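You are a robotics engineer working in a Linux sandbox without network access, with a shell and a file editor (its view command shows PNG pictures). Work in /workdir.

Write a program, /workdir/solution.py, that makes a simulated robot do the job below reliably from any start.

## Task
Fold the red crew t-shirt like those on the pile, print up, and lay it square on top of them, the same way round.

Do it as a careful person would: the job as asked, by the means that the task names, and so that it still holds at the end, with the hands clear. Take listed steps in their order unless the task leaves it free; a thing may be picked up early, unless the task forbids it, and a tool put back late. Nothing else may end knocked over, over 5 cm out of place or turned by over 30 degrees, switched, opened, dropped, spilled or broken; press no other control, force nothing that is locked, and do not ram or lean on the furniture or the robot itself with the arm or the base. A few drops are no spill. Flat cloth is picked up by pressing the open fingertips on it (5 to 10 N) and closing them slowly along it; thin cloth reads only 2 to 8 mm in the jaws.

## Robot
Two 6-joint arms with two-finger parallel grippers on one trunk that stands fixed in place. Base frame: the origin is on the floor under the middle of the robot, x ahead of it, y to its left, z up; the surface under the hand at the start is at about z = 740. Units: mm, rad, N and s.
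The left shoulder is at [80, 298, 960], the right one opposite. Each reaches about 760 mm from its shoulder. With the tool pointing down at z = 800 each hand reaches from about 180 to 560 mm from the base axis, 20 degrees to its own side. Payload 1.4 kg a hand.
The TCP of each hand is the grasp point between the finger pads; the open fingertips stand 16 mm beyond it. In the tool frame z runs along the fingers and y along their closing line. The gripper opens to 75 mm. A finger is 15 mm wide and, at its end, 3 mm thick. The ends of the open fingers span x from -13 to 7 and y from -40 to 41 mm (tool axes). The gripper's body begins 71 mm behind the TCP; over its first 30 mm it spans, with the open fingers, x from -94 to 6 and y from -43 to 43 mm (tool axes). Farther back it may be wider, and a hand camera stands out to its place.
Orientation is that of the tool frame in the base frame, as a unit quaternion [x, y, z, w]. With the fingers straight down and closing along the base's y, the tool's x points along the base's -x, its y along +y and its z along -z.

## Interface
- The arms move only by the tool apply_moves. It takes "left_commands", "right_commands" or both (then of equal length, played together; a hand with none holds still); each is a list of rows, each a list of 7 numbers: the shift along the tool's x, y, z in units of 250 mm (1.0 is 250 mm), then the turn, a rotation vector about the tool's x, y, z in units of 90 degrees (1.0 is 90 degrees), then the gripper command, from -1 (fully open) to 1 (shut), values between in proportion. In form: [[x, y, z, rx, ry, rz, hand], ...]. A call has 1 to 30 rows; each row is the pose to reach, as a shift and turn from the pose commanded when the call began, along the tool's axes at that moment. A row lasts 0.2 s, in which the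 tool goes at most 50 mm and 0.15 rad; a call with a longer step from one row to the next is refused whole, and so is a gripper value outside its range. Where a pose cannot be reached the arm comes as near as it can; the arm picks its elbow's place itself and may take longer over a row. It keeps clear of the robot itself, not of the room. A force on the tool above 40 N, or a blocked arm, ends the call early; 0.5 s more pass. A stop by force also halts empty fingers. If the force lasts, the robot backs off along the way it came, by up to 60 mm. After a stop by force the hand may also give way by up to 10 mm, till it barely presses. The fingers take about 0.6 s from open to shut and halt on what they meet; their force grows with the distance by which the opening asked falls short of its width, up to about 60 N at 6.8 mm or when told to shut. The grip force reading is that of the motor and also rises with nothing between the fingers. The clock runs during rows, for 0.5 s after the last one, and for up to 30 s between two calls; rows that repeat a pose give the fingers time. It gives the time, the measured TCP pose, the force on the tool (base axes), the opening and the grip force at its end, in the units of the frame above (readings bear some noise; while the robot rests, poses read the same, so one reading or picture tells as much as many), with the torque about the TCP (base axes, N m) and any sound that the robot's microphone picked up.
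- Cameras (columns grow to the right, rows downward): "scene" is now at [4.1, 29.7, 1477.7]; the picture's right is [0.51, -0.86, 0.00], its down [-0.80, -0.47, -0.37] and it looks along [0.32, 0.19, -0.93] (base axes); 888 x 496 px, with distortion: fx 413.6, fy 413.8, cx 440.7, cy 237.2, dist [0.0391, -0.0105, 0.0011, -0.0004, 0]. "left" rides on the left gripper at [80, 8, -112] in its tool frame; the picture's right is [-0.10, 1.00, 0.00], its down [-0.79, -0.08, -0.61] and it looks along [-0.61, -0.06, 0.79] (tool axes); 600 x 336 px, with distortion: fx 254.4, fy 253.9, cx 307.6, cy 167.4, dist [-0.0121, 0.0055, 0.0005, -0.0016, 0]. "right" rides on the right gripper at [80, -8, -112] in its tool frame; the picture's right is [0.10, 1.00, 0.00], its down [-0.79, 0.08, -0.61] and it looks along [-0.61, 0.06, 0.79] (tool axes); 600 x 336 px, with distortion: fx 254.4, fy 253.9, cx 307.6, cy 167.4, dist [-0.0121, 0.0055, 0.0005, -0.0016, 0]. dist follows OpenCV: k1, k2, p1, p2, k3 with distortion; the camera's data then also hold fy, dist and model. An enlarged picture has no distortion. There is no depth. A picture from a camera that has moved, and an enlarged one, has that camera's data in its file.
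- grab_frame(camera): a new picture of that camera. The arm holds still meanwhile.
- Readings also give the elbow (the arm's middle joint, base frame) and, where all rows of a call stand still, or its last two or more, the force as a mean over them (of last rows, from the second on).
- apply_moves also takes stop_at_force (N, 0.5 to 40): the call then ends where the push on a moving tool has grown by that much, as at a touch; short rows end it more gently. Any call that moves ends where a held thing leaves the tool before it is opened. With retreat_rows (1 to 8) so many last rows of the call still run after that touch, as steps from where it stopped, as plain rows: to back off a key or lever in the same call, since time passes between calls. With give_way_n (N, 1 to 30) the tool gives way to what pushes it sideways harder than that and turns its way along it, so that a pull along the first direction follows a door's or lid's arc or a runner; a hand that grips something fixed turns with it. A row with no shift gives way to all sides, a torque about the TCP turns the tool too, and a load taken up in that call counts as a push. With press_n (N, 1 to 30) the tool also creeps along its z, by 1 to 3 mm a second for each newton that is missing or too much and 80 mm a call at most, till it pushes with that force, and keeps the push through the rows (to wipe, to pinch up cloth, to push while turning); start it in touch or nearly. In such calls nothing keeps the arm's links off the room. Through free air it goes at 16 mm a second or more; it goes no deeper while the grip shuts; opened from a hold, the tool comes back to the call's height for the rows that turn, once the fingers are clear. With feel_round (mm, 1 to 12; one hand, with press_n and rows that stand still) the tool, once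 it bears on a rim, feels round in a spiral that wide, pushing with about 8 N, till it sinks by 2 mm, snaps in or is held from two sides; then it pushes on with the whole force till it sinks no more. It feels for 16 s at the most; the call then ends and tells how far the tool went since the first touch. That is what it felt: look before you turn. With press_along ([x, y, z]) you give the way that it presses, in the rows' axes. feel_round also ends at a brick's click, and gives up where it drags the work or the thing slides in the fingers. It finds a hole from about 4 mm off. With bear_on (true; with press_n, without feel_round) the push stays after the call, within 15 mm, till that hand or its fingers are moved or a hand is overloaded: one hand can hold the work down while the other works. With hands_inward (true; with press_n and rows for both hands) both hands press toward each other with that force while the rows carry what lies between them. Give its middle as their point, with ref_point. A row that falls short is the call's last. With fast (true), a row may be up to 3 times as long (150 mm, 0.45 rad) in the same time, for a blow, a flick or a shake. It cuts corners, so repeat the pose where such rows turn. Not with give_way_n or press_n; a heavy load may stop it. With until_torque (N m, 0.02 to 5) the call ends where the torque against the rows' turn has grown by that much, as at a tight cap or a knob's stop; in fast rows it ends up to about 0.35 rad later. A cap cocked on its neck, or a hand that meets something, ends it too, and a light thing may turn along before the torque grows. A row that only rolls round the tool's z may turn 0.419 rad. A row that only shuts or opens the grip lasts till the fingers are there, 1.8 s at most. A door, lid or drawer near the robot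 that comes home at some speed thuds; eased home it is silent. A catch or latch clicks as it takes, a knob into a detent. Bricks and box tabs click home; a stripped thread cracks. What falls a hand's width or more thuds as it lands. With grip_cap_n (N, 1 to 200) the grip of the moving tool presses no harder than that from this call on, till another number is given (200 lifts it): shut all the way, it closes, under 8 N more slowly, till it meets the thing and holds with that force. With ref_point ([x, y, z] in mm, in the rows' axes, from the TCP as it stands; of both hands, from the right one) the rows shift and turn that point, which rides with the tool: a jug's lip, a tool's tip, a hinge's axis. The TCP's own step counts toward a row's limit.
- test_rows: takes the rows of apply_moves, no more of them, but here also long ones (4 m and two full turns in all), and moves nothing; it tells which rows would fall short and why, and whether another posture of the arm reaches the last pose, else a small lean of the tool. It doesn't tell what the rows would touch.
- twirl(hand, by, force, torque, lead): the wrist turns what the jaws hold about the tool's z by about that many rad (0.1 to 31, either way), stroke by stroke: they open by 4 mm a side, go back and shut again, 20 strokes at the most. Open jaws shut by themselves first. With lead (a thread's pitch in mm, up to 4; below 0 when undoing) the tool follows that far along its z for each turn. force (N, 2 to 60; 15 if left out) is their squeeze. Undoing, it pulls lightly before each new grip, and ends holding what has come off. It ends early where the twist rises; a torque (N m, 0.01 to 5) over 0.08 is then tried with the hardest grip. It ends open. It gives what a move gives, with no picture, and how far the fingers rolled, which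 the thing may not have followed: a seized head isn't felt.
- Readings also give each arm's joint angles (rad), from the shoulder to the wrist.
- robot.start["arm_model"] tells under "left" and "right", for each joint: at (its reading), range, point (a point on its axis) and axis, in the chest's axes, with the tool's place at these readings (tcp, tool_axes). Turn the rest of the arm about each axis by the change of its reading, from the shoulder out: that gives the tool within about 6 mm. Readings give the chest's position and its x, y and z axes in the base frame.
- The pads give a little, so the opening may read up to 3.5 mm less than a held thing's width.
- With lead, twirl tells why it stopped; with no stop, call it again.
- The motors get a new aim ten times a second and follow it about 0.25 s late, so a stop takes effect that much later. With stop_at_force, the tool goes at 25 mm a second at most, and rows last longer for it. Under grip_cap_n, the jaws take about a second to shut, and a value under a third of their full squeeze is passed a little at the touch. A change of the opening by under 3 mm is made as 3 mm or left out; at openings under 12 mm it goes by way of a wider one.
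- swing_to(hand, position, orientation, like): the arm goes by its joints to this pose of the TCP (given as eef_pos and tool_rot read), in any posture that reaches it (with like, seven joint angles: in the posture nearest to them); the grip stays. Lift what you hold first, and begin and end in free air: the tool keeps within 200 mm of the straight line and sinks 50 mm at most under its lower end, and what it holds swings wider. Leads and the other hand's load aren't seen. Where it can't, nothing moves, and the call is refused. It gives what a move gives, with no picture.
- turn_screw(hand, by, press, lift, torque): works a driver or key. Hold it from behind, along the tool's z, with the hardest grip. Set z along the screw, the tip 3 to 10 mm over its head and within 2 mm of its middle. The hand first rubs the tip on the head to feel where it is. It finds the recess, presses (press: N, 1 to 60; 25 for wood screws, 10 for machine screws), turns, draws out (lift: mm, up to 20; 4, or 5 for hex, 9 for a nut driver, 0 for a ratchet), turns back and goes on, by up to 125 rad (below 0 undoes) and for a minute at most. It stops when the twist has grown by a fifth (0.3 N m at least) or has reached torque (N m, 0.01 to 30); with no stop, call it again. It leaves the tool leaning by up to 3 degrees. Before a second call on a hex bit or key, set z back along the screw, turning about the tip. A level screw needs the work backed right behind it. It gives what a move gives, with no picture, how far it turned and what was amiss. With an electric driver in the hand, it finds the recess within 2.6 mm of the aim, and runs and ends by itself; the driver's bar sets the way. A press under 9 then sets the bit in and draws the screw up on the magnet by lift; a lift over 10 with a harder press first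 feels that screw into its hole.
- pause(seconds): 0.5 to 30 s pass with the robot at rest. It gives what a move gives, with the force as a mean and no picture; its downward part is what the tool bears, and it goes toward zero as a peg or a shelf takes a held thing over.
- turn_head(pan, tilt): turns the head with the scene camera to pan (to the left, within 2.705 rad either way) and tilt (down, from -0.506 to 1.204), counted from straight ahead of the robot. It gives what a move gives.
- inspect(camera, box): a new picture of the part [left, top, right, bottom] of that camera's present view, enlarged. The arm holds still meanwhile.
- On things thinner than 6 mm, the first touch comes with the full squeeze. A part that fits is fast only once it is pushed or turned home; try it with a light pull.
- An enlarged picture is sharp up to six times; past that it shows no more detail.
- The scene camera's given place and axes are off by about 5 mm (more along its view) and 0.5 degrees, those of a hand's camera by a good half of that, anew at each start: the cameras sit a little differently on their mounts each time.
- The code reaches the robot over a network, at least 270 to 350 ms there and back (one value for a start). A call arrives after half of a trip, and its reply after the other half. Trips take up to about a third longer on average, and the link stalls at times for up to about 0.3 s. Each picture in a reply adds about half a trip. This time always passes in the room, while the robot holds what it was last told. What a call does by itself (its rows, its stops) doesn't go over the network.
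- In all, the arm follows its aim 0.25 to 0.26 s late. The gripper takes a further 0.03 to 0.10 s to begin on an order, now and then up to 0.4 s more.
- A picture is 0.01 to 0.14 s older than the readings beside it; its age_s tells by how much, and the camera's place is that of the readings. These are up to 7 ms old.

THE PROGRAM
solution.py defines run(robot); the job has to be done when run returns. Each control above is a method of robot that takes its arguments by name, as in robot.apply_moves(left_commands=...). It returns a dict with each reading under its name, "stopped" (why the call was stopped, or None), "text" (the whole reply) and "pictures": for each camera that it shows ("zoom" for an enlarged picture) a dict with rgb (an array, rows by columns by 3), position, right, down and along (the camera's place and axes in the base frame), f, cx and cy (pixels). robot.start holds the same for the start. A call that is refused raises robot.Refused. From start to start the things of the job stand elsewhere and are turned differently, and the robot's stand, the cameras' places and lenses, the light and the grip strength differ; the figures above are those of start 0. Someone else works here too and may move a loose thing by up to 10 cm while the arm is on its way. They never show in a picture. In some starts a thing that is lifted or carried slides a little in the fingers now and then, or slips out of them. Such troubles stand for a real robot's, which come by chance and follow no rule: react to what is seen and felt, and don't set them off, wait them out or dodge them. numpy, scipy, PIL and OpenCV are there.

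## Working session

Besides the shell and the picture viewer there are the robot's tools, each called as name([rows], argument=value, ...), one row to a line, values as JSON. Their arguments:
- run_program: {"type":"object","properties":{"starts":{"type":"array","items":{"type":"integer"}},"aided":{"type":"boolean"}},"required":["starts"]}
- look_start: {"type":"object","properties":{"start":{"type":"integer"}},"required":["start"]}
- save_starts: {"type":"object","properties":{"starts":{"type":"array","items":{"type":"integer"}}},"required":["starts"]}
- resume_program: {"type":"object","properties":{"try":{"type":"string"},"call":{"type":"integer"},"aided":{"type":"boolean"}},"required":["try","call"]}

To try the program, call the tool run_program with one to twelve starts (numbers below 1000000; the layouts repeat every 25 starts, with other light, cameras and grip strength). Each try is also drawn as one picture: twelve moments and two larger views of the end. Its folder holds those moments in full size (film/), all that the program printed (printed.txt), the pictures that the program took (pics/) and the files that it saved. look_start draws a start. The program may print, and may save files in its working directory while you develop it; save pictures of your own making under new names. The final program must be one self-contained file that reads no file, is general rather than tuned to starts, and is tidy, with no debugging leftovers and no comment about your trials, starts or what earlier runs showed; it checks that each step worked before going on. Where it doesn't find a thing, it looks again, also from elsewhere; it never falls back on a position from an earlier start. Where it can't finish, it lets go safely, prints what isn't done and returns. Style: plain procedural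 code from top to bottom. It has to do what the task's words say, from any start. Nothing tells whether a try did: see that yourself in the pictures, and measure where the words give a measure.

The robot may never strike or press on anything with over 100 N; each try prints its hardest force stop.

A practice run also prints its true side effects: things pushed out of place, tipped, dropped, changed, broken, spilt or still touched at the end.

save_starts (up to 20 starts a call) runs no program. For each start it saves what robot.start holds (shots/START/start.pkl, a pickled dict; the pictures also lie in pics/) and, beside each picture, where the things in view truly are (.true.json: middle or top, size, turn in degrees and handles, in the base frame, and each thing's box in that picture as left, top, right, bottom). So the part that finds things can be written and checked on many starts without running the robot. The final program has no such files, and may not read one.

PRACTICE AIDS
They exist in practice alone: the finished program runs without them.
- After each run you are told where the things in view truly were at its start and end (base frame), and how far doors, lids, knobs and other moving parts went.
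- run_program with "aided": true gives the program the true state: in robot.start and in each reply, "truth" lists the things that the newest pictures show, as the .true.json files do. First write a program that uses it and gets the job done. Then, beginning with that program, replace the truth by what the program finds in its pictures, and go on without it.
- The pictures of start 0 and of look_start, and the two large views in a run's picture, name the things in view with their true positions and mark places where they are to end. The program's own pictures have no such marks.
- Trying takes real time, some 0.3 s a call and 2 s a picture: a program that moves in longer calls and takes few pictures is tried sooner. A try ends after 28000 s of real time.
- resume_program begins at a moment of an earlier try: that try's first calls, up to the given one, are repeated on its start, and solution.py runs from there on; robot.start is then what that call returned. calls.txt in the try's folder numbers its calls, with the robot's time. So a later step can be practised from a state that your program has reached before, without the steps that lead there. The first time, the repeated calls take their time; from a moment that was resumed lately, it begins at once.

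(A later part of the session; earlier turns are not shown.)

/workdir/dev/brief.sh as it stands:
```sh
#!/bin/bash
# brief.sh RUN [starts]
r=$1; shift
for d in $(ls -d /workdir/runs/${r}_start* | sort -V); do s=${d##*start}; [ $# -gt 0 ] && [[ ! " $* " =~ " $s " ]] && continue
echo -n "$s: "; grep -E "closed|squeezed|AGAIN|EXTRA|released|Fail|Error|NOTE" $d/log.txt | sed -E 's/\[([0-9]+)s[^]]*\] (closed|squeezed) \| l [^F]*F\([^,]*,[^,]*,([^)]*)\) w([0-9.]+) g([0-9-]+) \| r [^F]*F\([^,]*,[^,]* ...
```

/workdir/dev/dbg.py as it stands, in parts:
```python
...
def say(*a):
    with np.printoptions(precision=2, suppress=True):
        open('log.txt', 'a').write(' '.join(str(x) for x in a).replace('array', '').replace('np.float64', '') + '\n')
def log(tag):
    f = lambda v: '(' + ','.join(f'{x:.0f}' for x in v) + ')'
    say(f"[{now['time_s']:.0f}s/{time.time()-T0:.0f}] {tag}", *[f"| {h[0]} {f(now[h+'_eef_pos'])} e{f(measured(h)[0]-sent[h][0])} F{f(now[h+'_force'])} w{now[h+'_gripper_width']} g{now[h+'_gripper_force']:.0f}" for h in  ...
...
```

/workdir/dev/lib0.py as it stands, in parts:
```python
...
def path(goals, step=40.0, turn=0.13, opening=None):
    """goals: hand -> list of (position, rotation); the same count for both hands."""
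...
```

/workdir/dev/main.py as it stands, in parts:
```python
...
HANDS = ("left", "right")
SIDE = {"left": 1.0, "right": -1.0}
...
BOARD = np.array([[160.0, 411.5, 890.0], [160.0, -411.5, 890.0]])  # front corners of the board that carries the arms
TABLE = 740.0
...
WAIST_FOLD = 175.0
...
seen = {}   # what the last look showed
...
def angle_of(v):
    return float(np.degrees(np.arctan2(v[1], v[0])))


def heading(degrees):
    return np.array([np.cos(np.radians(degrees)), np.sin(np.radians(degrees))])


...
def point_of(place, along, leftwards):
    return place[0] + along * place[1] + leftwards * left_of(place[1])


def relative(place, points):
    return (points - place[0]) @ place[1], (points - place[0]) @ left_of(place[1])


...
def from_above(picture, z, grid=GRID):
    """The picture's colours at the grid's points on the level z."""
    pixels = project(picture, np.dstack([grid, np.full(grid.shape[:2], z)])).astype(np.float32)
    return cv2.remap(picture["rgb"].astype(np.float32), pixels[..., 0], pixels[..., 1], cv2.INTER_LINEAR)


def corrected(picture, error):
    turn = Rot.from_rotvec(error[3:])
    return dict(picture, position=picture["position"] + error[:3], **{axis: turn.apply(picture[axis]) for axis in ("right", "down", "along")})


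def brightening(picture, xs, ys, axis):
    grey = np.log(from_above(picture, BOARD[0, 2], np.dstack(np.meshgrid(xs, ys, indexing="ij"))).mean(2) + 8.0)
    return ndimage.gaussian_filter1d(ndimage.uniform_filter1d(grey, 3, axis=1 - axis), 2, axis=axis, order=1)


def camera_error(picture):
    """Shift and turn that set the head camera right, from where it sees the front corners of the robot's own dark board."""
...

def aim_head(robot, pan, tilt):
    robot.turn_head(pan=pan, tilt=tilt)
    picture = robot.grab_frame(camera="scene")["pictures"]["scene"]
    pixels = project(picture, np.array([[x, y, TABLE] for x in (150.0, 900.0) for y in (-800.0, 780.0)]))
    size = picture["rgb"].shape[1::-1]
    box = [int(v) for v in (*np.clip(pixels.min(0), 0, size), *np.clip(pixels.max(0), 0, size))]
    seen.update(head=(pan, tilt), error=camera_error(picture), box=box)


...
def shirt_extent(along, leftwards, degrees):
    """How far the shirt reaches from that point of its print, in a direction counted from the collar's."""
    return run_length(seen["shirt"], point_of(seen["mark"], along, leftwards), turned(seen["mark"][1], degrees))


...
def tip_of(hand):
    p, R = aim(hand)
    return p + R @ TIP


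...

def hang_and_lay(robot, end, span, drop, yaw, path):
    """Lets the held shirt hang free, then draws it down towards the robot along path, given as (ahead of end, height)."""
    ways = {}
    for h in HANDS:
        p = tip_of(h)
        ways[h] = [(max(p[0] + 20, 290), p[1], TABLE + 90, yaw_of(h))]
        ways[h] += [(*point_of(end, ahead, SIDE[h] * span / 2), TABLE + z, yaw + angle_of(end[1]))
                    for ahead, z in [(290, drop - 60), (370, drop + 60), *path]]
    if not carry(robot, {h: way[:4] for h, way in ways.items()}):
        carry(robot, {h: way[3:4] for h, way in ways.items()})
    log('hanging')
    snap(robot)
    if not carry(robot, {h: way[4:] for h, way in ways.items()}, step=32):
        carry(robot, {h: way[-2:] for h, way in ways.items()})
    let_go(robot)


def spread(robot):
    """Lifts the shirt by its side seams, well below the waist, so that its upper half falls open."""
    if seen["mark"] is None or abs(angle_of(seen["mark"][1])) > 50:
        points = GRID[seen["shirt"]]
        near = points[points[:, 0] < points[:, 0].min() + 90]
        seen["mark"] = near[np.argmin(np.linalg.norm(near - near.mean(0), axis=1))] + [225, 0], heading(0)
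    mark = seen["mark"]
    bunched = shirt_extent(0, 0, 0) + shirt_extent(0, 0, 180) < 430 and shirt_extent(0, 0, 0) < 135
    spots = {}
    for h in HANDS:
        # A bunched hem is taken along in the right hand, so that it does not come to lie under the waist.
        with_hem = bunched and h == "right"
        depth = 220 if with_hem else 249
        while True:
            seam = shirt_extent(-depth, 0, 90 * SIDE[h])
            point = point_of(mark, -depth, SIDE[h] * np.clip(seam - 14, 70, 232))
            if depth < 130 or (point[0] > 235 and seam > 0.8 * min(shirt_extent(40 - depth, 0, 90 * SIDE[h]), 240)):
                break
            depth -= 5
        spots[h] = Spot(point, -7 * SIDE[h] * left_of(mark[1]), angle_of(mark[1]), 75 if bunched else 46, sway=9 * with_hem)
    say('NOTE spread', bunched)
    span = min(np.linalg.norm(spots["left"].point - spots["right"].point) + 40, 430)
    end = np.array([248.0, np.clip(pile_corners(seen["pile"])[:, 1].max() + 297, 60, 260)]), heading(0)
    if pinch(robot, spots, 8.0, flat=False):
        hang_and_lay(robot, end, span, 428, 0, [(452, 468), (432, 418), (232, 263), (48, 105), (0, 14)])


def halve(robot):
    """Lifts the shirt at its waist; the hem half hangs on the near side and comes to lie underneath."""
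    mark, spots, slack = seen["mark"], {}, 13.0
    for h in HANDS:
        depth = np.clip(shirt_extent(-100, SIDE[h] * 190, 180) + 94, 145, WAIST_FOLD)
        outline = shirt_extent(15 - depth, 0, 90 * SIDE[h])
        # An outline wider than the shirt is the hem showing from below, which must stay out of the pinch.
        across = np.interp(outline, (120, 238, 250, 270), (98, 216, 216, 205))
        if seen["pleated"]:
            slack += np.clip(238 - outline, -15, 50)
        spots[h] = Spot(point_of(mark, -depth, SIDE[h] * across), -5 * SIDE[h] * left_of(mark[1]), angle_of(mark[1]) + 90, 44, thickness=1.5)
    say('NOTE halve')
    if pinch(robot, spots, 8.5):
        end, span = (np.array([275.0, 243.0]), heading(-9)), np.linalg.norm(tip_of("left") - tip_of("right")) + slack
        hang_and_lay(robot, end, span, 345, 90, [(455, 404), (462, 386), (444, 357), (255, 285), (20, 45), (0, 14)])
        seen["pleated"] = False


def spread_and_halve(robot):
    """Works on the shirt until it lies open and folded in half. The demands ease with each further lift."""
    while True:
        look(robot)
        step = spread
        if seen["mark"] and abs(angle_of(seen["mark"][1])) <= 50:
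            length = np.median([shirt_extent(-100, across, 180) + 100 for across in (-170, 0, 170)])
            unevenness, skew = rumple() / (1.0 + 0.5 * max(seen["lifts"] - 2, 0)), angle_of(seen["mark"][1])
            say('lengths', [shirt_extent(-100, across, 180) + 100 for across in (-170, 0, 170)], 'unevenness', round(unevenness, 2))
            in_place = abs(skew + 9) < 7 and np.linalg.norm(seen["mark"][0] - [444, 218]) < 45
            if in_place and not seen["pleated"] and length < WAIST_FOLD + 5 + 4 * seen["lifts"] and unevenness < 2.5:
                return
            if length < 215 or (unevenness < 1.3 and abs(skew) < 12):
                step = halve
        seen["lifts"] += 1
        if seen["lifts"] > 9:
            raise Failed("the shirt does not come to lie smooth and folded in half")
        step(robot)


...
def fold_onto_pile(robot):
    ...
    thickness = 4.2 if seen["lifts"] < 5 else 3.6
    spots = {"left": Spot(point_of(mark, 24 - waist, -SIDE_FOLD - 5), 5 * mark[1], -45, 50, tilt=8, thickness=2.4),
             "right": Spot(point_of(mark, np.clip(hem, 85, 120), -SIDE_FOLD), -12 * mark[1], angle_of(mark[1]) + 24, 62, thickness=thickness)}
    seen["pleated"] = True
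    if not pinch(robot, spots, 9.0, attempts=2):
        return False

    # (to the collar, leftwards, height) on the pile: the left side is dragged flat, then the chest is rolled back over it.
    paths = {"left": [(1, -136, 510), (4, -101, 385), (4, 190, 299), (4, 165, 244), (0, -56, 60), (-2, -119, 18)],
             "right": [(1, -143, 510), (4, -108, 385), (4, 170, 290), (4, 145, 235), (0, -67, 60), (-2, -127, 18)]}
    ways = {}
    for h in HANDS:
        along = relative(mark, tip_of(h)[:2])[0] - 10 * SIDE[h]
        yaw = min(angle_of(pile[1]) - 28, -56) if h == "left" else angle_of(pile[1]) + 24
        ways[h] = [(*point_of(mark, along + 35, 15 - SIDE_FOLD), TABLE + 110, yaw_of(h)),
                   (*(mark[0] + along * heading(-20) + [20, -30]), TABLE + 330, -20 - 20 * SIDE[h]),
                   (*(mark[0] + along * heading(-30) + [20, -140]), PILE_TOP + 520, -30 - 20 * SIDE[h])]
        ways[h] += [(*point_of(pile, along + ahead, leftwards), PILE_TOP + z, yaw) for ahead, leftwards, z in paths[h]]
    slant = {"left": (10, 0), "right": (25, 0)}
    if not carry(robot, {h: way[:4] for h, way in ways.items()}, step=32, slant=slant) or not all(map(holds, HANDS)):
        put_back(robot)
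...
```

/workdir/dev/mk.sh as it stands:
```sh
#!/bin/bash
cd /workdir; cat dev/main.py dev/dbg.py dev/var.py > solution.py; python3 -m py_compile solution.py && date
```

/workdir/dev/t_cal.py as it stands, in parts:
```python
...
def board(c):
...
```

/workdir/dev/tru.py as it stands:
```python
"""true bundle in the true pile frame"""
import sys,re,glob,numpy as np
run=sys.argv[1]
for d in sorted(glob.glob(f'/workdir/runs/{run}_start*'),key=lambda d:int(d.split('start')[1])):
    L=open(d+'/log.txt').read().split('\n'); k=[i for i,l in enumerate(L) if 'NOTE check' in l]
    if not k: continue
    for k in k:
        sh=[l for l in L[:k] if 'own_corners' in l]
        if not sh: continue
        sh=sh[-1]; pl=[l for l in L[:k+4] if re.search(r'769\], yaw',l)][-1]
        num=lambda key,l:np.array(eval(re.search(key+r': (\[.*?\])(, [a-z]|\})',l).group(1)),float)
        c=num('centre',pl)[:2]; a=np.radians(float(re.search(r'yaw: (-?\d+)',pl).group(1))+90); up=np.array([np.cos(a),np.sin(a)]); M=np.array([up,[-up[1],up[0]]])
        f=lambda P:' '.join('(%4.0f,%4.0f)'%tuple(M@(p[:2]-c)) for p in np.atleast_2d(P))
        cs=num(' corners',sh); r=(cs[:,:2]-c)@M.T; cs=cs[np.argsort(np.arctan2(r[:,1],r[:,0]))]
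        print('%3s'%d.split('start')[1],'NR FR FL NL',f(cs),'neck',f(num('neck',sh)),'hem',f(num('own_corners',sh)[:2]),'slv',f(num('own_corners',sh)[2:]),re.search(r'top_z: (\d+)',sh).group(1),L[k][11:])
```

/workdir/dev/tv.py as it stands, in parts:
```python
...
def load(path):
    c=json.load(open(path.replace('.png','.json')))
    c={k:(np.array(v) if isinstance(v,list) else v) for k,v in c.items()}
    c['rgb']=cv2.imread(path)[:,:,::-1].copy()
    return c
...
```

```bash
cd /workdir && python3 - <<'EOF'
s=open('dev/main.py').read()
def rep(a,b):
    global s
    assert s.count(a)==1,a
    s=s.replace(a,b)
rep('''def brightening(picture, xs, ys, axis):
    grey = np.log(from_above(picture, BOARD[0, 2], np.dstack''','''def brightening(picture, xs, ys, axis, z=BOARD[0, 2]):
    grey = np.log(from_above(picture, z, np.dstack''')
rep('''def aim_head(robot, pan, tilt):''','''def table_edge(picture):
    """How far ahead the table begins: at the farthest long line across the view, or else behind the board."""
    xs = np.arange(205.0, 300.0)
    contrast = np.abs(np.median(brightening(picture, xs, np.arange(-420.0, 521.0, 20.0), 0, TABLE), axis=1))
    return max(xs[contrast > 0.02], default=xs[0])


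def aim_head(robot, pan, tilt):''')
rep('''    seen.update(head=(pan, tilt), error=camera_error(picture), box=box)
''','''    error = camera_error(picture)
    seen.update(head=(pan, tilt), error=error, box=box)
    seen.setdefault("edge", table_edge(corrected(picture, error)))
    say('NOTE edge', seen['edge'])
''')
rep('''def halve(robot):''','''def waist_place():
    """Where the fold of the halved shirt is to lie: as near to the robot as the arms and the table's edge allow."""
    return np.array([np.clip(seen["edge"] + 30, 275, 303), 243.0]), heading(-9)


def halve(robot):''')
rep('''        end, span = (np.array([275.0, 243.0]), heading(-9)), np.linalg.norm(tip_of("left") - tip_of("right")) + slack
        hang_and_lay(robot, end, span, 345, 90, [(455, 404), (462, 386), (444, 357), (255, 285), (20, 45), (0, 14)])''',
'''        end, span = waist_place(), np.linalg.norm(tip_of("left") - tip_of("right")) + slack
        hang_and_lay(robot, end, span, 90, [(561, 285), (640, 405), (724, 404), (731, 386), (714, 357), (527, 285), (end[0][0] + 20, 45)])''')
rep('''def hang_and_lay(robot, end, span, drop, yaw, path):
    """Lets the held shirt hang free, then draws it down towards the robot along path, given as (ahead of end, height)."""''',
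'''def hang_and_lay(robot, end, span, yaw, path):
    """Lets the held shirt hang free, then draws it down to the place end. path gives the x and the height of the hands' middle."""''')
rep('''        ways[h] += [(*point_of(end, ahead, SIDE[h] * span / 2), TABLE + z, yaw + angle_of(end[1]))
                    for ahead, z in [(290, drop - 60), (370, drop + 60), *path]]''',
'''        ways[h] += [(*point_of(end, (x - end[0][0]) / end[1][0], SIDE[h] * span / 2), TABLE + z, yaw + angle_of(end[1]))
                    for x, z in [*path, (end[0][0], 14)]]''')
rep('''hang_and_lay(robot, end, span, 428, 0, [(452, 468), (432, 418), (232, 263), (48, 105), (0, 14)])''',
'''hang_and_lay(robot, end, span, 0, [(538, 368), (618, 488), (700, 468), (680, 418), (480, 263), (296, 105)])''')
rep('''np.linalg.norm(seen["mark"][0] - [444, 218]) < 45''','''np.linalg.norm(seen["mark"][0] - point_of(waist_place(), 170, 0)) < 45''')
rep('''180) + 94, 145, WAIST_FOLD)''','''180) + 94, 145, WAIST_FOLD - 2 * SIDE[h])''')
rep('''    paths = {"left": [(1, -136, 510), (4, -101, 385), (4, 190, 299), (4, 165, 244), (0, -56, 60), (-2, -119, 18)],
             "right": [(1, -143, 510), (4, -108, 385), (4, 170, 290), (4, 145, 235), (0, -67, 60), (-2, -127, 18)]}
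    ways = {}
    for h in HANDS:
        along = relative(mark, tip_of(h)[:2])[0] - 10 * SIDE[h]''',
'''    paths = {"left": [(3, -136, 510), (5, -101, 385), (5, 190, 299), (5, 165, 244), (-2, -56, 60), (-6, -119, 18)],
             "right": [(3, -143, 510), (5, -108, 385), (5, 167, 290), (5, 142, 235), (-2, -67, 60), (-6, -127, 18)]}
    ways, excess = {}, shirt_extent(0, 0, 180) - WAIST_FOLD
    for h in HANDS:
        along = relative(mark, tip_of(h)[:2])[0] - 10 * SIDE[h] + 0.4 * excess''')
open('dev/main.py','w').write(s)
EOF
cat > dev/edge2.py <<'EOF'
import sys,glob,re,os,cv2,numpy as np,types,pickle
sys.path.insert(0,'/workdir/dev')
from tv import load
S=types.ModuleType('S'); exec(open('/workdir/dev/main.py').read(),S.__dict__); S.say=lambda *a:None
by=pickle.load(open('/tmp/by.pkl','rb'))
for s in sorted(by,key=lambda s:(s%25,s)):
    p=load(by[s][0]); c=S.corrected(p,S.camera_error(p)); print(s,S.table_edge(c),end='; ')
    if s==20: print(np.median(S.brightening(c,np.arange(235.,300),np.arange(-420.,521,20),0,740),axis=1).round(3))
EOF
python3 dev/edge2.py; bash dev/mk.sh; PI=0.06 python3 dev/t8.py 11 2>&1 | grep -v skim | tail -40 | cut -c1-200
```

```text
0 205.0; 100 205.0; 1 217.0; 26 227.0; 51 227.0; 2 205.0; 27 205.0; 52 205.0; 3 205.0; 28 205.0; 53 205.0; 4 205.0; 29 205.0; 54 205.0; 5 205.0; 30 205.0; 55 205.0; 6 205.0; 31 205.0; 56 205.0; 7 214.0; 32 221.0; 57 228.0; 8 205.0; 33 205.0; 58 205.0; 9 229.0; 34 229.0; 59 227.0; 10 205.0; 35 205.0; 60 205.0; 11 205.0; 36 205.0; 12 229.0; 37 226.0; 13 205.0; 38 205.0; 14 205.0; 39 205.0; 15 205.0; 40 205.0; 65 205.0; 16 205.0; 41 205.0; 17 205.0; 42 205.0; 67 205.0; 18 205.0; 43 205.0; 19 205.0; 44 205.0; 20 277.0; [-0.009 -0.028 -0.044 -0.047 -0.039 -0.015  0.024  0.044  0.049  0.033
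  0.016  0.007  0.002 -0.    -0.001 -0.001 -0.001 -0.001 -0.001 -0.
  0.001  0.001  0.001  0.     0.     0.001  0.001  0.002  0.004  0.011
  0.022  0.035  0.044  0.043  0.035  0.022  0.016  0.016  0.022  0.034
  0.043  0.041  0.031  0.014 -0.001 -0.009 -0.01  -0.007 -0.004 -0.001
  0.     0.001  0.001  0.001  0.001  0.001  0.001  0.001  0.001  0.001
  0.    -0.     0.    -0.    -0.   ]
21 229.0; 22 205.0; 23 205.0; 24 214.0; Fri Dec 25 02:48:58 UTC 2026
camera [ 163.55073529  419.5         890.          159.91985294 -408.5
  890.        ] [-0.06307957 -0.37828747 -0.56910473 -0.70765635  0.15522599  0.45604759] 0.6072788787889731
NOTE edge 205.0
pile (array([ 479.36192794, -356.12295951]), -4.80394741604929) 11.317111061609591
rumple [596.05694215 123.07076152] 4 creases 13972.0 shoulders 77.0 neck 95.0 seams 188.0
lengths [286.0, 302.0, 309.0] unevenness 4.66
NOTE spread True
pinch left [333. 328.] 4 4 0
pinch right [ 392. -123.] 4 4 9
disturbed 0.0
pile (array([ 479.46109801, -356.04925644]), -4.457040063151035) 12.215004492856927
rumple [492.8195391   85.24247235] -4 creases 224.0 shoulders 165.0 neck 191.0 seams 236.0
lengths [288.0, 301.0, 306.0] unevenness 0.18
NOTE halve
pinch left [337. 314.] 86 86 0
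pinch right [ 300. -114.] 86 86 0
disturbed 0.0
pinch left [337. 314.] 86 86 0
pinch right [ 300. -114.] 86 86 0
pile (array([ 479.28266625, -356.17339775]), -4.878383588093665) 11.140259196845232
rumple [427.07019837 180.82362983] -5 creases 1244.0 shoulders 166.0 neck 195.0 seams 245.0
lengths [161.0, 163.0, 163.0] unevenness 0.41
disturbed 0.0
NOTE level 726.4 0 387
NOTE slid [10.  4.] 0
pile (array([ 516.68389361, -270.30770279]), -37.44407482738615) 3.546860652083991
rumple [427.07200267 180.82534552] -5 creases 1264.0 shoulders 166.0 neck 194.0 seams 245.0
lengths [159.0, 163.0, 162.0] unevenness 0.42
TARGET 516.7 -270.3 -37.44407482738615
pinch left [280.  53.] -45 -45 8
pinch right [535.  36.] 19 19 22
disturbed 0.0
pinch left [280.  53.] -45 -45 8
pinch right [535.  36.] 19 19 22
NOTE check [-29. -17.] 5 [ 177. -202.  157. -160.]
disturbed 0.0
NOTE level 717.7 0 527
NOTE slid [-14. -52.] 9
cpu 3.908782958984375
start 11 time 191.40000000000006
```

run_program(starts=[20,45,70,95,21,55,58,22,57,56,24,26], aided=true)

```text
start 20: the program ran to its end; ended at 236 s after 111 calls; force stops 0; side effects: none; picture: runs/029_start20/film.png
truly, at the start (base frame, mm): red crew t-shirt middle [520.0, 156.0, 757.0], its own corners (two of the hem, then the upper outer ends) [[285.0, 280.0, 742.0], [402.0, -78.0, 742.0], [641.0, -22.0, 766.0], [539.0, 338.0, 753.0]], the middle of its top edge [696.0, 175.0, 742.0], 45% lying open; folded crew t-shirt middle [537.0, -323.0, 769.0], turned -87.0 degrees; folded crew t-shirt middle [541.0, -317.0, 749.0], turned -90.0 degrees
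truly, at the end (base frame, mm): red crew t-shirt middle [530.0, -323.0, 790.0], its own corners (two of the hem, then the upper outer ends) [[677.0, -284.0, 781.0], [631.0, -432.0, 792.0], [568.0, -293.0, 787.0], [610.0, -377.0, 780.0]], the middle of its top edge [710.0, -319.0, 781.0], 29% lying open

start 45: the program ran to its end; ended at 207 s after 94 calls; force stops 0; side effects: none; picture: runs/029_start45/film.png
truly, at the start (base frame, mm): red crew t-shirt middle [520.0, 156.0, 757.0], its own corners (two of the hem, then the upper outer ends) [[285.0, 280.0, 742.0], [402.0, -78.0, 742.0], [641.0, -21.0, 766.0], [539.0, 338.0, 753.0]], the middle of its top edge [696.0, 176.0, 742.0], 45% lying open; folded crew t-shirt middle [537.0, -323.0, 769.0], turned -87.0 degrees; folded crew t-shirt middle [541.0, -317.0, 749.0], turned -90.0 degrees
truly, at the end (base frame, mm): red crew t-shirt middle [524.0, -321.0, 791.0], its own corners (two of the hem, then the upper outer ends) [[656.0, -297.0, 781.0], [634.0, -392.0, 786.0], [565.0, -277.0, 789.0], [600.0, -377.0, 789.0]], the middle of its top edge [715.0, -315.0, 781.0], 29% lying open

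start 70: the program ran to its end; ended at 231 s after 111 calls; force stops 0; side effects: none; picture: runs/029_start70/film.png
truly, at the start (base frame, mm): red crew t-shirt middle [520.0, 156.0, 757.0], its own corners (two of the hem, then the upper outer ends) [[285.0, 280.0, 742.0], [402.0, -78.0, 742.0], [641.0, -22.0, 766.0], [539.0, 338.0, 753.0]], the middle of its top edge [696.0, 175.0, 742.0], 45% lying open; folded crew t-shirt middle [537.0, -323.0, 769.0], turned -87.0 degrees; folded crew t-shirt middle [541.0, -317.0, 749.0], turned -90.0 degrees
truly, at the end (base frame, mm): red crew t-shirt middle [523.0, -313.0, 790.0], its own corners (two of the hem, then the upper outer ends) [[679.0, -258.0, 781.0], [659.0, -356.0, 781.0], [544.0, -270.0, 794.0], [597.0, -369.0, 780.0]], the middle of its top edge [701.0, -306.0, 781.0], 28% lying open

start 95: the program ran to its end; ended at 231 s after 111 calls; force stops 0; side effects: none; picture: runs/029_start95/film.png
truly, at the start (base frame, mm): red crew t-shirt middle [520.0, 156.0, 757.0], its own corners (two of the hem, then the upper outer ends) [[285.0, 280.0, 742.0], [402.0, -78.0, 742.0], [641.0, -22.0, 766.0], [539.0, 338.0, 753.0]], the middle of its top edge [696.0, 175.0, 742.0], 45% lying open; folded crew t-shirt middle [537.0, -323.0, 769.0], turned -87.0 degrees; folded crew t-shirt middle [541.0, -317.0, 749.0], turned -90.0 degrees
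truly, at the end (base frame, mm): red crew t-shirt middle [522.0, -321.0, 791.0], its own corners (two of the hem, then the upper outer ends) [[680.0, -233.0, 781.0], [636.0, -368.0, 791.0], [552.0, -278.0, 785.0], [603.0, -364.0, 780.0]], the middle of its top edge [706.0, -310.0, 781.0], 29% lying open

start 21: the program ran to its end; ended at 207 s after 94 calls; force stops 0; side effects: none; picture: runs/029_start21/film.png
truly, at the start (base frame, mm): red crew t-shirt middle [499.0, 174.0, 757.0], its own corners (two of the hem, then the upper outer ends) [[257.0, 283.0, 742.0], [396.0, -67.0, 742.0], [631.0, 4.0, 766.0], [507.0, 357.0, 753.0]], the middle of its top edge [674.0, 204.0, 742.0], 45% lying open; folded crew t-shirt middle [503.0, -342.0, 769.0], turned -104.0 degrees; folded crew t-shirt middle [506.0, -335.0, 749.0], turned -107.0 degrees
truly, at the end (base frame, mm): red crew t-shirt middle [470.0, -337.0, 791.0], its own corners (two of the hem, then the upper outer ends) [[592.0, -355.0, 782.0], [546.0, -408.0, 797.0], [544.0, -306.0, 790.0], [503.0, -421.0, 780.0]], the middle of its top edge [652.0, -356.0, 781.0], 28% lying open

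start 55: the program ran to its end; ended at 240 s after 111 calls; force stops 0; side effects: none; picture: runs/029_start55/film.png
truly, at the start (base frame, mm): red crew t-shirt middle [476.0, 36.0, 757.0], its own corners (two of the hem, then the upper outer ends) [[243.0, 166.0, 742.0], [352.0, -195.0, 742.0], [592.0, -145.0, 766.0], [499.0, 217.0, 753.0]], the middle of its top edge [652.0, 51.0, 742.0], 46% lying open; folded crew t-shirt middle [424.0, -433.0, 769.0], turned -77.0 degrees; folded crew t-shirt middle [425.0, -424.0, 749.0], turned -80.0 degrees
truly, at the end (base frame, mm): red crew t-shirt middle [416.0, -437.0, 790.0], its own corners (two of the hem, then the upper outer ends) [[540.0, -379.0, 781.0], [531.0, -458.0, 794.0], [446.0, -375.0, 790.0], [484.0, -491.0, 780.0]], the middle of its top edge [603.0, -401.0, 781.0], 29% lying open; folded crew t-shirt middle [443.0, -431.0, 769.0], turned -82.0 degrees; folded crew t-shirt middle [442.0, -429.0, 749.0], turned -82.0 degrees

start 58: the program ran to its end; ended at 243 s after 112 calls; force stops 0; side effects: none; picture: runs/029_start58/film.png
truly, at the start (base frame, mm): red crew t-shirt middle [414.0, -40.0, 757.0], its own corners (two of the hem, then the upper outer ends) [[180.0, 86.0, 742.0], [294.0, -273.0, 742.0], [534.0, -219.0, 766.0], [434.0, 142.0, 753.0]], the middle of its top edge [590.0, -22.0, 742.0], 45% lying open; folded crew t-shirt middle [478.0, -509.0, 769.0], turned -95.0 degrees; folded crew t-shirt middle [483.0, -512.0, 749.0], turned -98.0 degrees
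truly, at the end (base frame, mm): red crew t-shirt middle [447.0, -497.0, 790.0], its own corners (two of the hem, then the upper outer ends) [[593.0, -457.0, 781.0], [544.0, -550.0, 788.0], [480.0, -438.0, 789.0], [514.0, -558.0, 780.0]], the middle of its top edge [635.0, -506.0, 781.0], 29% lying open; folded crew t-shirt middle [478.0, -495.0, 769.0], turned -93.0 degrees; folded crew t-shirt middle [484.0, -505.0, 749.0], turned -95.0 degrees

start 22: the program ran to its end; ended at 272 s after 132 calls; force stops 0; side effects: none; picture: runs/029_start22/film.png
truly, at the start (base frame, mm): red crew t-shirt middle [419.0, -7.0, 757.0], its own corners (two of the hem, then the upper outer ends) [[199.0, 143.0, 742.0], [275.0, -226.0, 742.0], [519.0, -197.0, 766.0], [459.0, 172.0, 753.0]], the middle of its top edge [596.0, -8.0, 742.0], 45% lying open; folded crew t-shirt middle [377.0, -497.0, 769.0], turned -80.0 degrees; folded crew t-shirt middle [379.0, -485.0, 749.0], turned -82.0 degrees
truly, at the end (base frame, mm): red crew t-shirt middle [361.0, -504.0, 792.0], its own corners (two of the hem, then the upper outer ends) [[508.0, -415.0, 781.0], [439.0, -522.0, 788.0], [396.0, -456.0, 787.0], [448.0, -550.0, 780.0]], the middle of its top edge [535.0, -458.0, 781.0], 28% lying open; folded crew t-shirt middle [382.0, -491.0, 769.0], turned -78.0 degrees; folded crew t-shirt middle [389.0, -487.0, 749.0], turned -82.0 degrees
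truly, parts that move: top steel drawer unit drawer slides from 0 (shut) to 445 (open) mm: 0 at the start, 0 to 0 on the way, 0 at the end

start 57: the program ran to its end; ended at 245 s after 111 calls; force stops 0; side effects: none; picture: runs/029_start57/film.png
truly, at the start (base frame, mm): red crew t-shirt middle [470.0, -24.0, 757.0], its own corners (two of the hem, then the upper outer ends) [[243.0, 115.0, 742.0], [337.0, -250.0, 742.0], [579.0, -209.0, 766.0], [501.0, 156.0, 753.0]], the middle of its top edge [647.0, -16.0, 742.0], 45% lying open; folded crew t-shirt middle [470.0, -487.0, 769.0], turned -96.0 degrees; folded crew t-shirt middle [475.0, -489.0, 749.0], turned -98.0 degrees
truly, at the end (base frame, mm): red crew t-shirt middle [443.0, -480.0, 790.0], its own corners (two of the hem, then the upper outer ends) [[605.0, -416.0, 781.0], [537.0, -521.0, 793.0], [490.0, -424.0, 787.0], [512.0, -543.0, 780.0]], the middle of its top edge [636.0, -492.0, 781.0], 29% lying open; folded crew t-shirt middle [472.0, -478.0, 769.0], turned -94.0 degrees; folded crew t-shirt middle [477.0, -489.0, 749.0], turned -96.0 degrees

start 56: the program ran to its end; ended at 263 s after 115 calls; force stops 0; side effects: none; picture: runs/029_start56/film.png
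truly, at the start (base frame, mm): red crew t-shirt middle [414.0, 64.0, 757.0], its own corners (two of the hem, then the upper outer ends) [[189.0, 206.0, 742.0], [278.0, -161.0, 742.0], [521.0, -123.0, 766.0], [447.0, 244.0, 753.0]], the middle of its top edge [591.0, 70.0, 742.0], 46% lying open; folded crew t-shirt middle [359.0, -440.0, 769.0], turned -93.0 degrees; folded crew t-shirt middle [364.0, -440.0, 749.0], turned -95.0 degrees
truly, at the end (base frame, mm): red crew t-shirt middle [364.0, -440.0, 791.0], its own corners (two of the hem, then the upper outer ends) [[560.0, -386.0, 781.0], [392.0, -484.0, 796.0], [414.0, -421.0, 793.0], [436.0, -493.0, 782.0]], the middle of its top edge [538.0, -474.0, 781.0], 28% lying open; folded crew t-shirt middle [387.0, -436.0, 769.0], turned -100.0 degrees; folded crew t-shirt middle [385.0, -440.0, 749.0], turned -102.0 degrees

start 24: the program ran to its end; ended at 241 s after 111 calls; force stops 0; side effects: none; picture: runs/029_start24/film.png
truly, at the start (base frame, mm): red crew t-shirt middle [484.0, -13.0, 757.0], its own corners (two of the hem, then the upper outer ends) [[264.0, 136.0, 742.0], [341.0, -233.0, 742.0], [585.0, -203.0, 766.0], [523.0, 166.0, 753.0]], the middle of its top edge [661.0, -13.0, 742.0], 45% lying open
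truly, at the end (base frame, mm): red crew t-shirt middle [500.0, -504.0, 793.0], its own corners (two of the hem, then the upper outer ends) [[630.0, -438.0, 781.0], [606.0, -534.0, 792.0], [514.0, -449.0, 789.0], [583.0, -528.0, 786.0]], the middle of its top edge [669.0, -445.0, 781.0], 27% lying open
truly, parts that move: top steel drawer unit drawer slides from 0 (shut) to 445 (open) mm: 0 at the start, 0 to 0 on the way, 0 at the end

start 26: the program ran to its end; ended at 242 s after 112 calls; force stops 0; side effects: none; picture: runs/029_start26/film.png
truly, at the start (base frame, mm): red crew t-shirt middle [481.0, 16.0, 757.0], its own corners (two of the hem, then the upper outer ends) [[251.0, 149.0, 742.0], [354.0, -213.0, 742.0], [595.0, -166.0, 766.0], [508.0, 197.0, 753.0]], the middle of its top edge [658.0, 28.0, 742.0], 45% lying open; folded crew t-shirt middle [527.0, -475.0, 769.0], turned -89.0 degrees; folded crew t-shirt middle [532.0, -471.0, 749.0], turned -92.0 degrees
truly, at the end (base frame, mm): red crew t-shirt middle [503.0, -473.0, 790.0], its own corners (two of the hem, then the upper outer ends) [[664.0, -409.0, 781.0], [618.0, -522.0, 789.0], [529.0, -426.0, 789.0], [582.0, -532.0, 780.0]], the middle of its top edge [689.0, -453.0, 781.0], 29% lying open
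```

```bash
cd /workdir; cat runs/029_start*/printed.txt; python3 dev/tru.py 029; python3 dev/halved.py 029; cp /tmp/a.png /tmp/b.png; python3 dev/fin.py 029; bash dev/brief.sh 029 22 56 24 | sed 's/NOTE //g'
```

```text
 20 NR FR FL NL (-168,-125) ( 146,-133) ( 167, 142) (-171, 131) neck ( 170,  -5) hem ( 137,  31) (  88,-116) slv (  28,  24) (  67, -60) 818 [9. 8.] -2 [ 194. -201.  150. -150.]
 21 NR FR FL NL (-179,-133) ( 133,-128) ( 133, 140) (-207, 112) neck ( 146,  20) hem (  88,   6) (  57, -57) slv (  30,  41) (  18, -80) 815 [-11.   5.] 7 [ 175. -201.  146. -148.]
 22 NR FR FL NL (-159,-137) ( 121,-137) ( 148, 136) (-177, 115) neck ( 155,   4) hem ( 139,  51) (  49, -39) slv (  21,  34) (  53, -69) 819 [-0.  3.] 1 [ 181. -202.  144. -150.]
 24 NR FR FL NL (-166,-136) ( 130,-134) ( 134, 127) (-173, 120) neck ( 153,  13) hem ( 117,  29) (  69, -58) slv (   2,  47) (  49, -47) 820 [9. 1.] 4 [ 186. -199.  146. -154.]
 26 NR FR FL NL (-176,-139) ( 151,-105) ( 148, 143) (-177, 121) neck ( 160,   8) hem ( 138,  53) (  85, -57) slv (   2,  43) (  49, -66) 814 [-1. 12.] 4 [ 180. -199.  152. -152.]
 45 NR FR FL NL (-176,-129) ( 144,-126) ( 167, 134) (-172, 134) neck ( 172,   7) hem ( 113,  24) (  91, -71) slv (  22,  44) (  57, -56) 813 [10.  6.] -1 [ 189. -201.  144. -146.]
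 55 NR FR FL NL (-184,-120) ( 180, -73) ( 145, 144) (-185, 135) neck ( 163,   8) hem ( 104,  39) (  83, -39) slv (  14,  58) (  33, -62) 816 [1. 8.] 3 [ 186. -203.  150. -150.]
 56 NR FR FL NL (-180,-128) ( 112,-151) ( 153, 133) (-168, 126) neck ( 155, -10) hem ( 163,  82) (  14, -43) slv (  24,  23) (  59, -45) 817 [-6. -4.] -2 [ 183. -202.  148. -151.]
 57 NR FR FL NL (-186,-142) ( 179, -79) ( 148, 148) (-182, 131) neck ( 164,   2) hem ( 129,  75) (  68, -34) slv (  14,  59) (  45, -58) 816 [1. 4.] 2 [ 185. -195.  150. -148.]
 58 NR FR FL NL (-188,-116) ( 131,-129) ( 141, 148) (-190, 128) neck ( 158,   3) hem ( 113,  50) (  68, -44) slv (   0,  65) (  39, -54) 814 [-3.  6.] 1 [ 178. -195.  151. -145.]
 70 NR FR FL NL (-183,-103) ( 139,-129) ( 149, 148) (-172, 137) neck ( 161,   3) hem ( 140,  53) ( 116, -43) slv (   6,  48) (  52, -53) 815 [-4. 11.] 2 [ 182. -201.  156. -144.]
 95 NR FR FL NL (-164,-133) ( 182, -81) ( 148, 154) (-176, 124) neck ( 166,   0) hem ( 145,  78) (  93, -54) slv (  15,  43) (  59, -47) 819 [0. 6.] 1 [ 189. -201.  157. -147.]
 20 [473. 214.] -10.0 waist [177, 175, 178, 176, 167, 162, 156] seams [245, 248] sleeves [308, 220] top [164, 175, 164]
 21 [441. 226.] -9.1 waist [177, 178, 179, 174, 171, 168, 168] seams [243, 246] sleeves [310, 259] top [161, 175, 164]
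 22 [438. 220.] -8.0 waist [157, 163, 169, 176, 178, 177, 175] seams [250, 243] sleeves [305, 256] top [168, 178, 167]
 24 [444. 218.] -9.3 waist [164, 170, 173, 178, 180, 179, 178] seams [241, 243] sleeves [301, 292] top [162, 174, 164]
 26 [442. 218.] -8.4 waist [163, 171, 176, 178, 181, 179, 176] seams [246, 245] sleeves [303, 293] top [164, 176, 165]
 45 [466. 212.] -8.9 waist [171, 177, 182, 183, 177, 178, 173] seams [248, 233] sleeves [301, 224] top [168, 177, 162]
 55 [441. 222.] -9.2 waist [170, 174, 179, 179, 178, 178, 179] seams [244, 248] sleeves [306, 246] top [169, 180, 173]
 56 [439. 216.] -9.2 waist [152, 159, 164, 166, 180, 181, 181] seams [252, 242] sleeves [301, 240] top [166, 174, 163]
 57 [445. 226.] -7.3 waist [166, 175, 175, 183, 191, 190, 192] seams [245, 243] sleeves [300, 278] top [163, 176, 171]
 58 [443. 222.] -7.6 waist [169, 171, 177, 179, 179, 179, 177] seams [241, 244] sleeves [307, 272] top [164, 177, 166]
 70 [474. 216.] -8.6 waist [168, 169, 169, 166, 166, 164, 162] seams [247, 244] sleeves [300, 225] top [167, 179, 168]
 95 [462. 220.] -8.1 waist [161, 166, 172, 178, 176, 171, 166] seams [246, 245] sleeves [303, 228] top [162, 178, 166]
22: edge 205.0 spread True @16 4.2(7N,g47) 7.6(9N,g44) | halve flaw left [ 1. -0.  1.] [0.4 0.9 2.8] 1 flaw right [ 4. -0.  1.] [-1.5  1.2 -1.7] 1 @54 3.1(8N,g60) 3.4(9N,g53) | level 743.5 6 465 slid [-17.   2.] -4 flaw left [7. 4. 1.] [ 0.8 -1.8  2.6] 3 flaw right [ 9.  2. -7.] [-1.1  2.4 -1.3] 1 @118 3.1(8N,g53) 4.2(11N,g60) @127 3.1(-1N,g52) 5.7(11N,g56) | check [-0.  3.] 1 [ 181. -202.  144. -150.] level 743.3 7 550 slid [  7. -12.] -1 level 740.6 4 444 slid [30. -5.] -8 level 745.4 7 575 slid [-15.  -9.] 1 
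24: edge 218.0 spread True @16 3.6(7N,g47) 7.2(7N,g43) | halve flaw left [-1. -1. -1.] [0.4 0.9 1.2] 1 flaw right [2. 1. 0.] [ 0.2 -0.4  1.3] 2 @54 3.2(7N,g56) 2.9(10N,g56) | level 744.3 8 611 slid [ 18. -16.] 0 flaw left [ 6. -1. -1.] [ 2.9  0.1 -0.2] 2 flaw right [ 5.  1. -5.] [0.  0.8 2.2] 1 @120 3.6(10N,g46) 6.8(10N,g38) | check [9. 1.] 4 [ 186. -199.  146. -154.] level 743.4 6 533 slid [-3. -6.] -1 level 742.4 5 431 slid [ 2. -8.] 4 
56: edge 205.0 spread True @20 4.5(8N,g33) 7.3(8N,g23) | halve flaw left [-2. -2. -2.] [-0.   2.1  2.5] 2 flaw right [ 0. -1. -0.] [0.3 0.2 1.3] 2 @62 3.8(8N,g50) 5.2(9N,g6) | level 742.7 5 363 slid [-13.  12.] -1 flaw left [ 9.  0. -4.] [1.9 0.4 1.9] 3 flaw right [ 5. -0. -4.] [0.3 0.4 3.4] 1 @130 4.5(9N,g13) 4.2(10N,g9)    EXTRA None {'right hand out of reach, approached as far as the arm can': 'row 2 (row 2: the arm would meet the other arm; short by 7.0 mm and 0.0 r @139 4.2(-1N,g10) 6.6(9N,g30) | check [-6. -4.] -2 [ 183. -202.  148. -151.] level 743.4 7 551 slid [14. -2.] -2 level 743.3 6 479 slid [22. -7.] -7 
```

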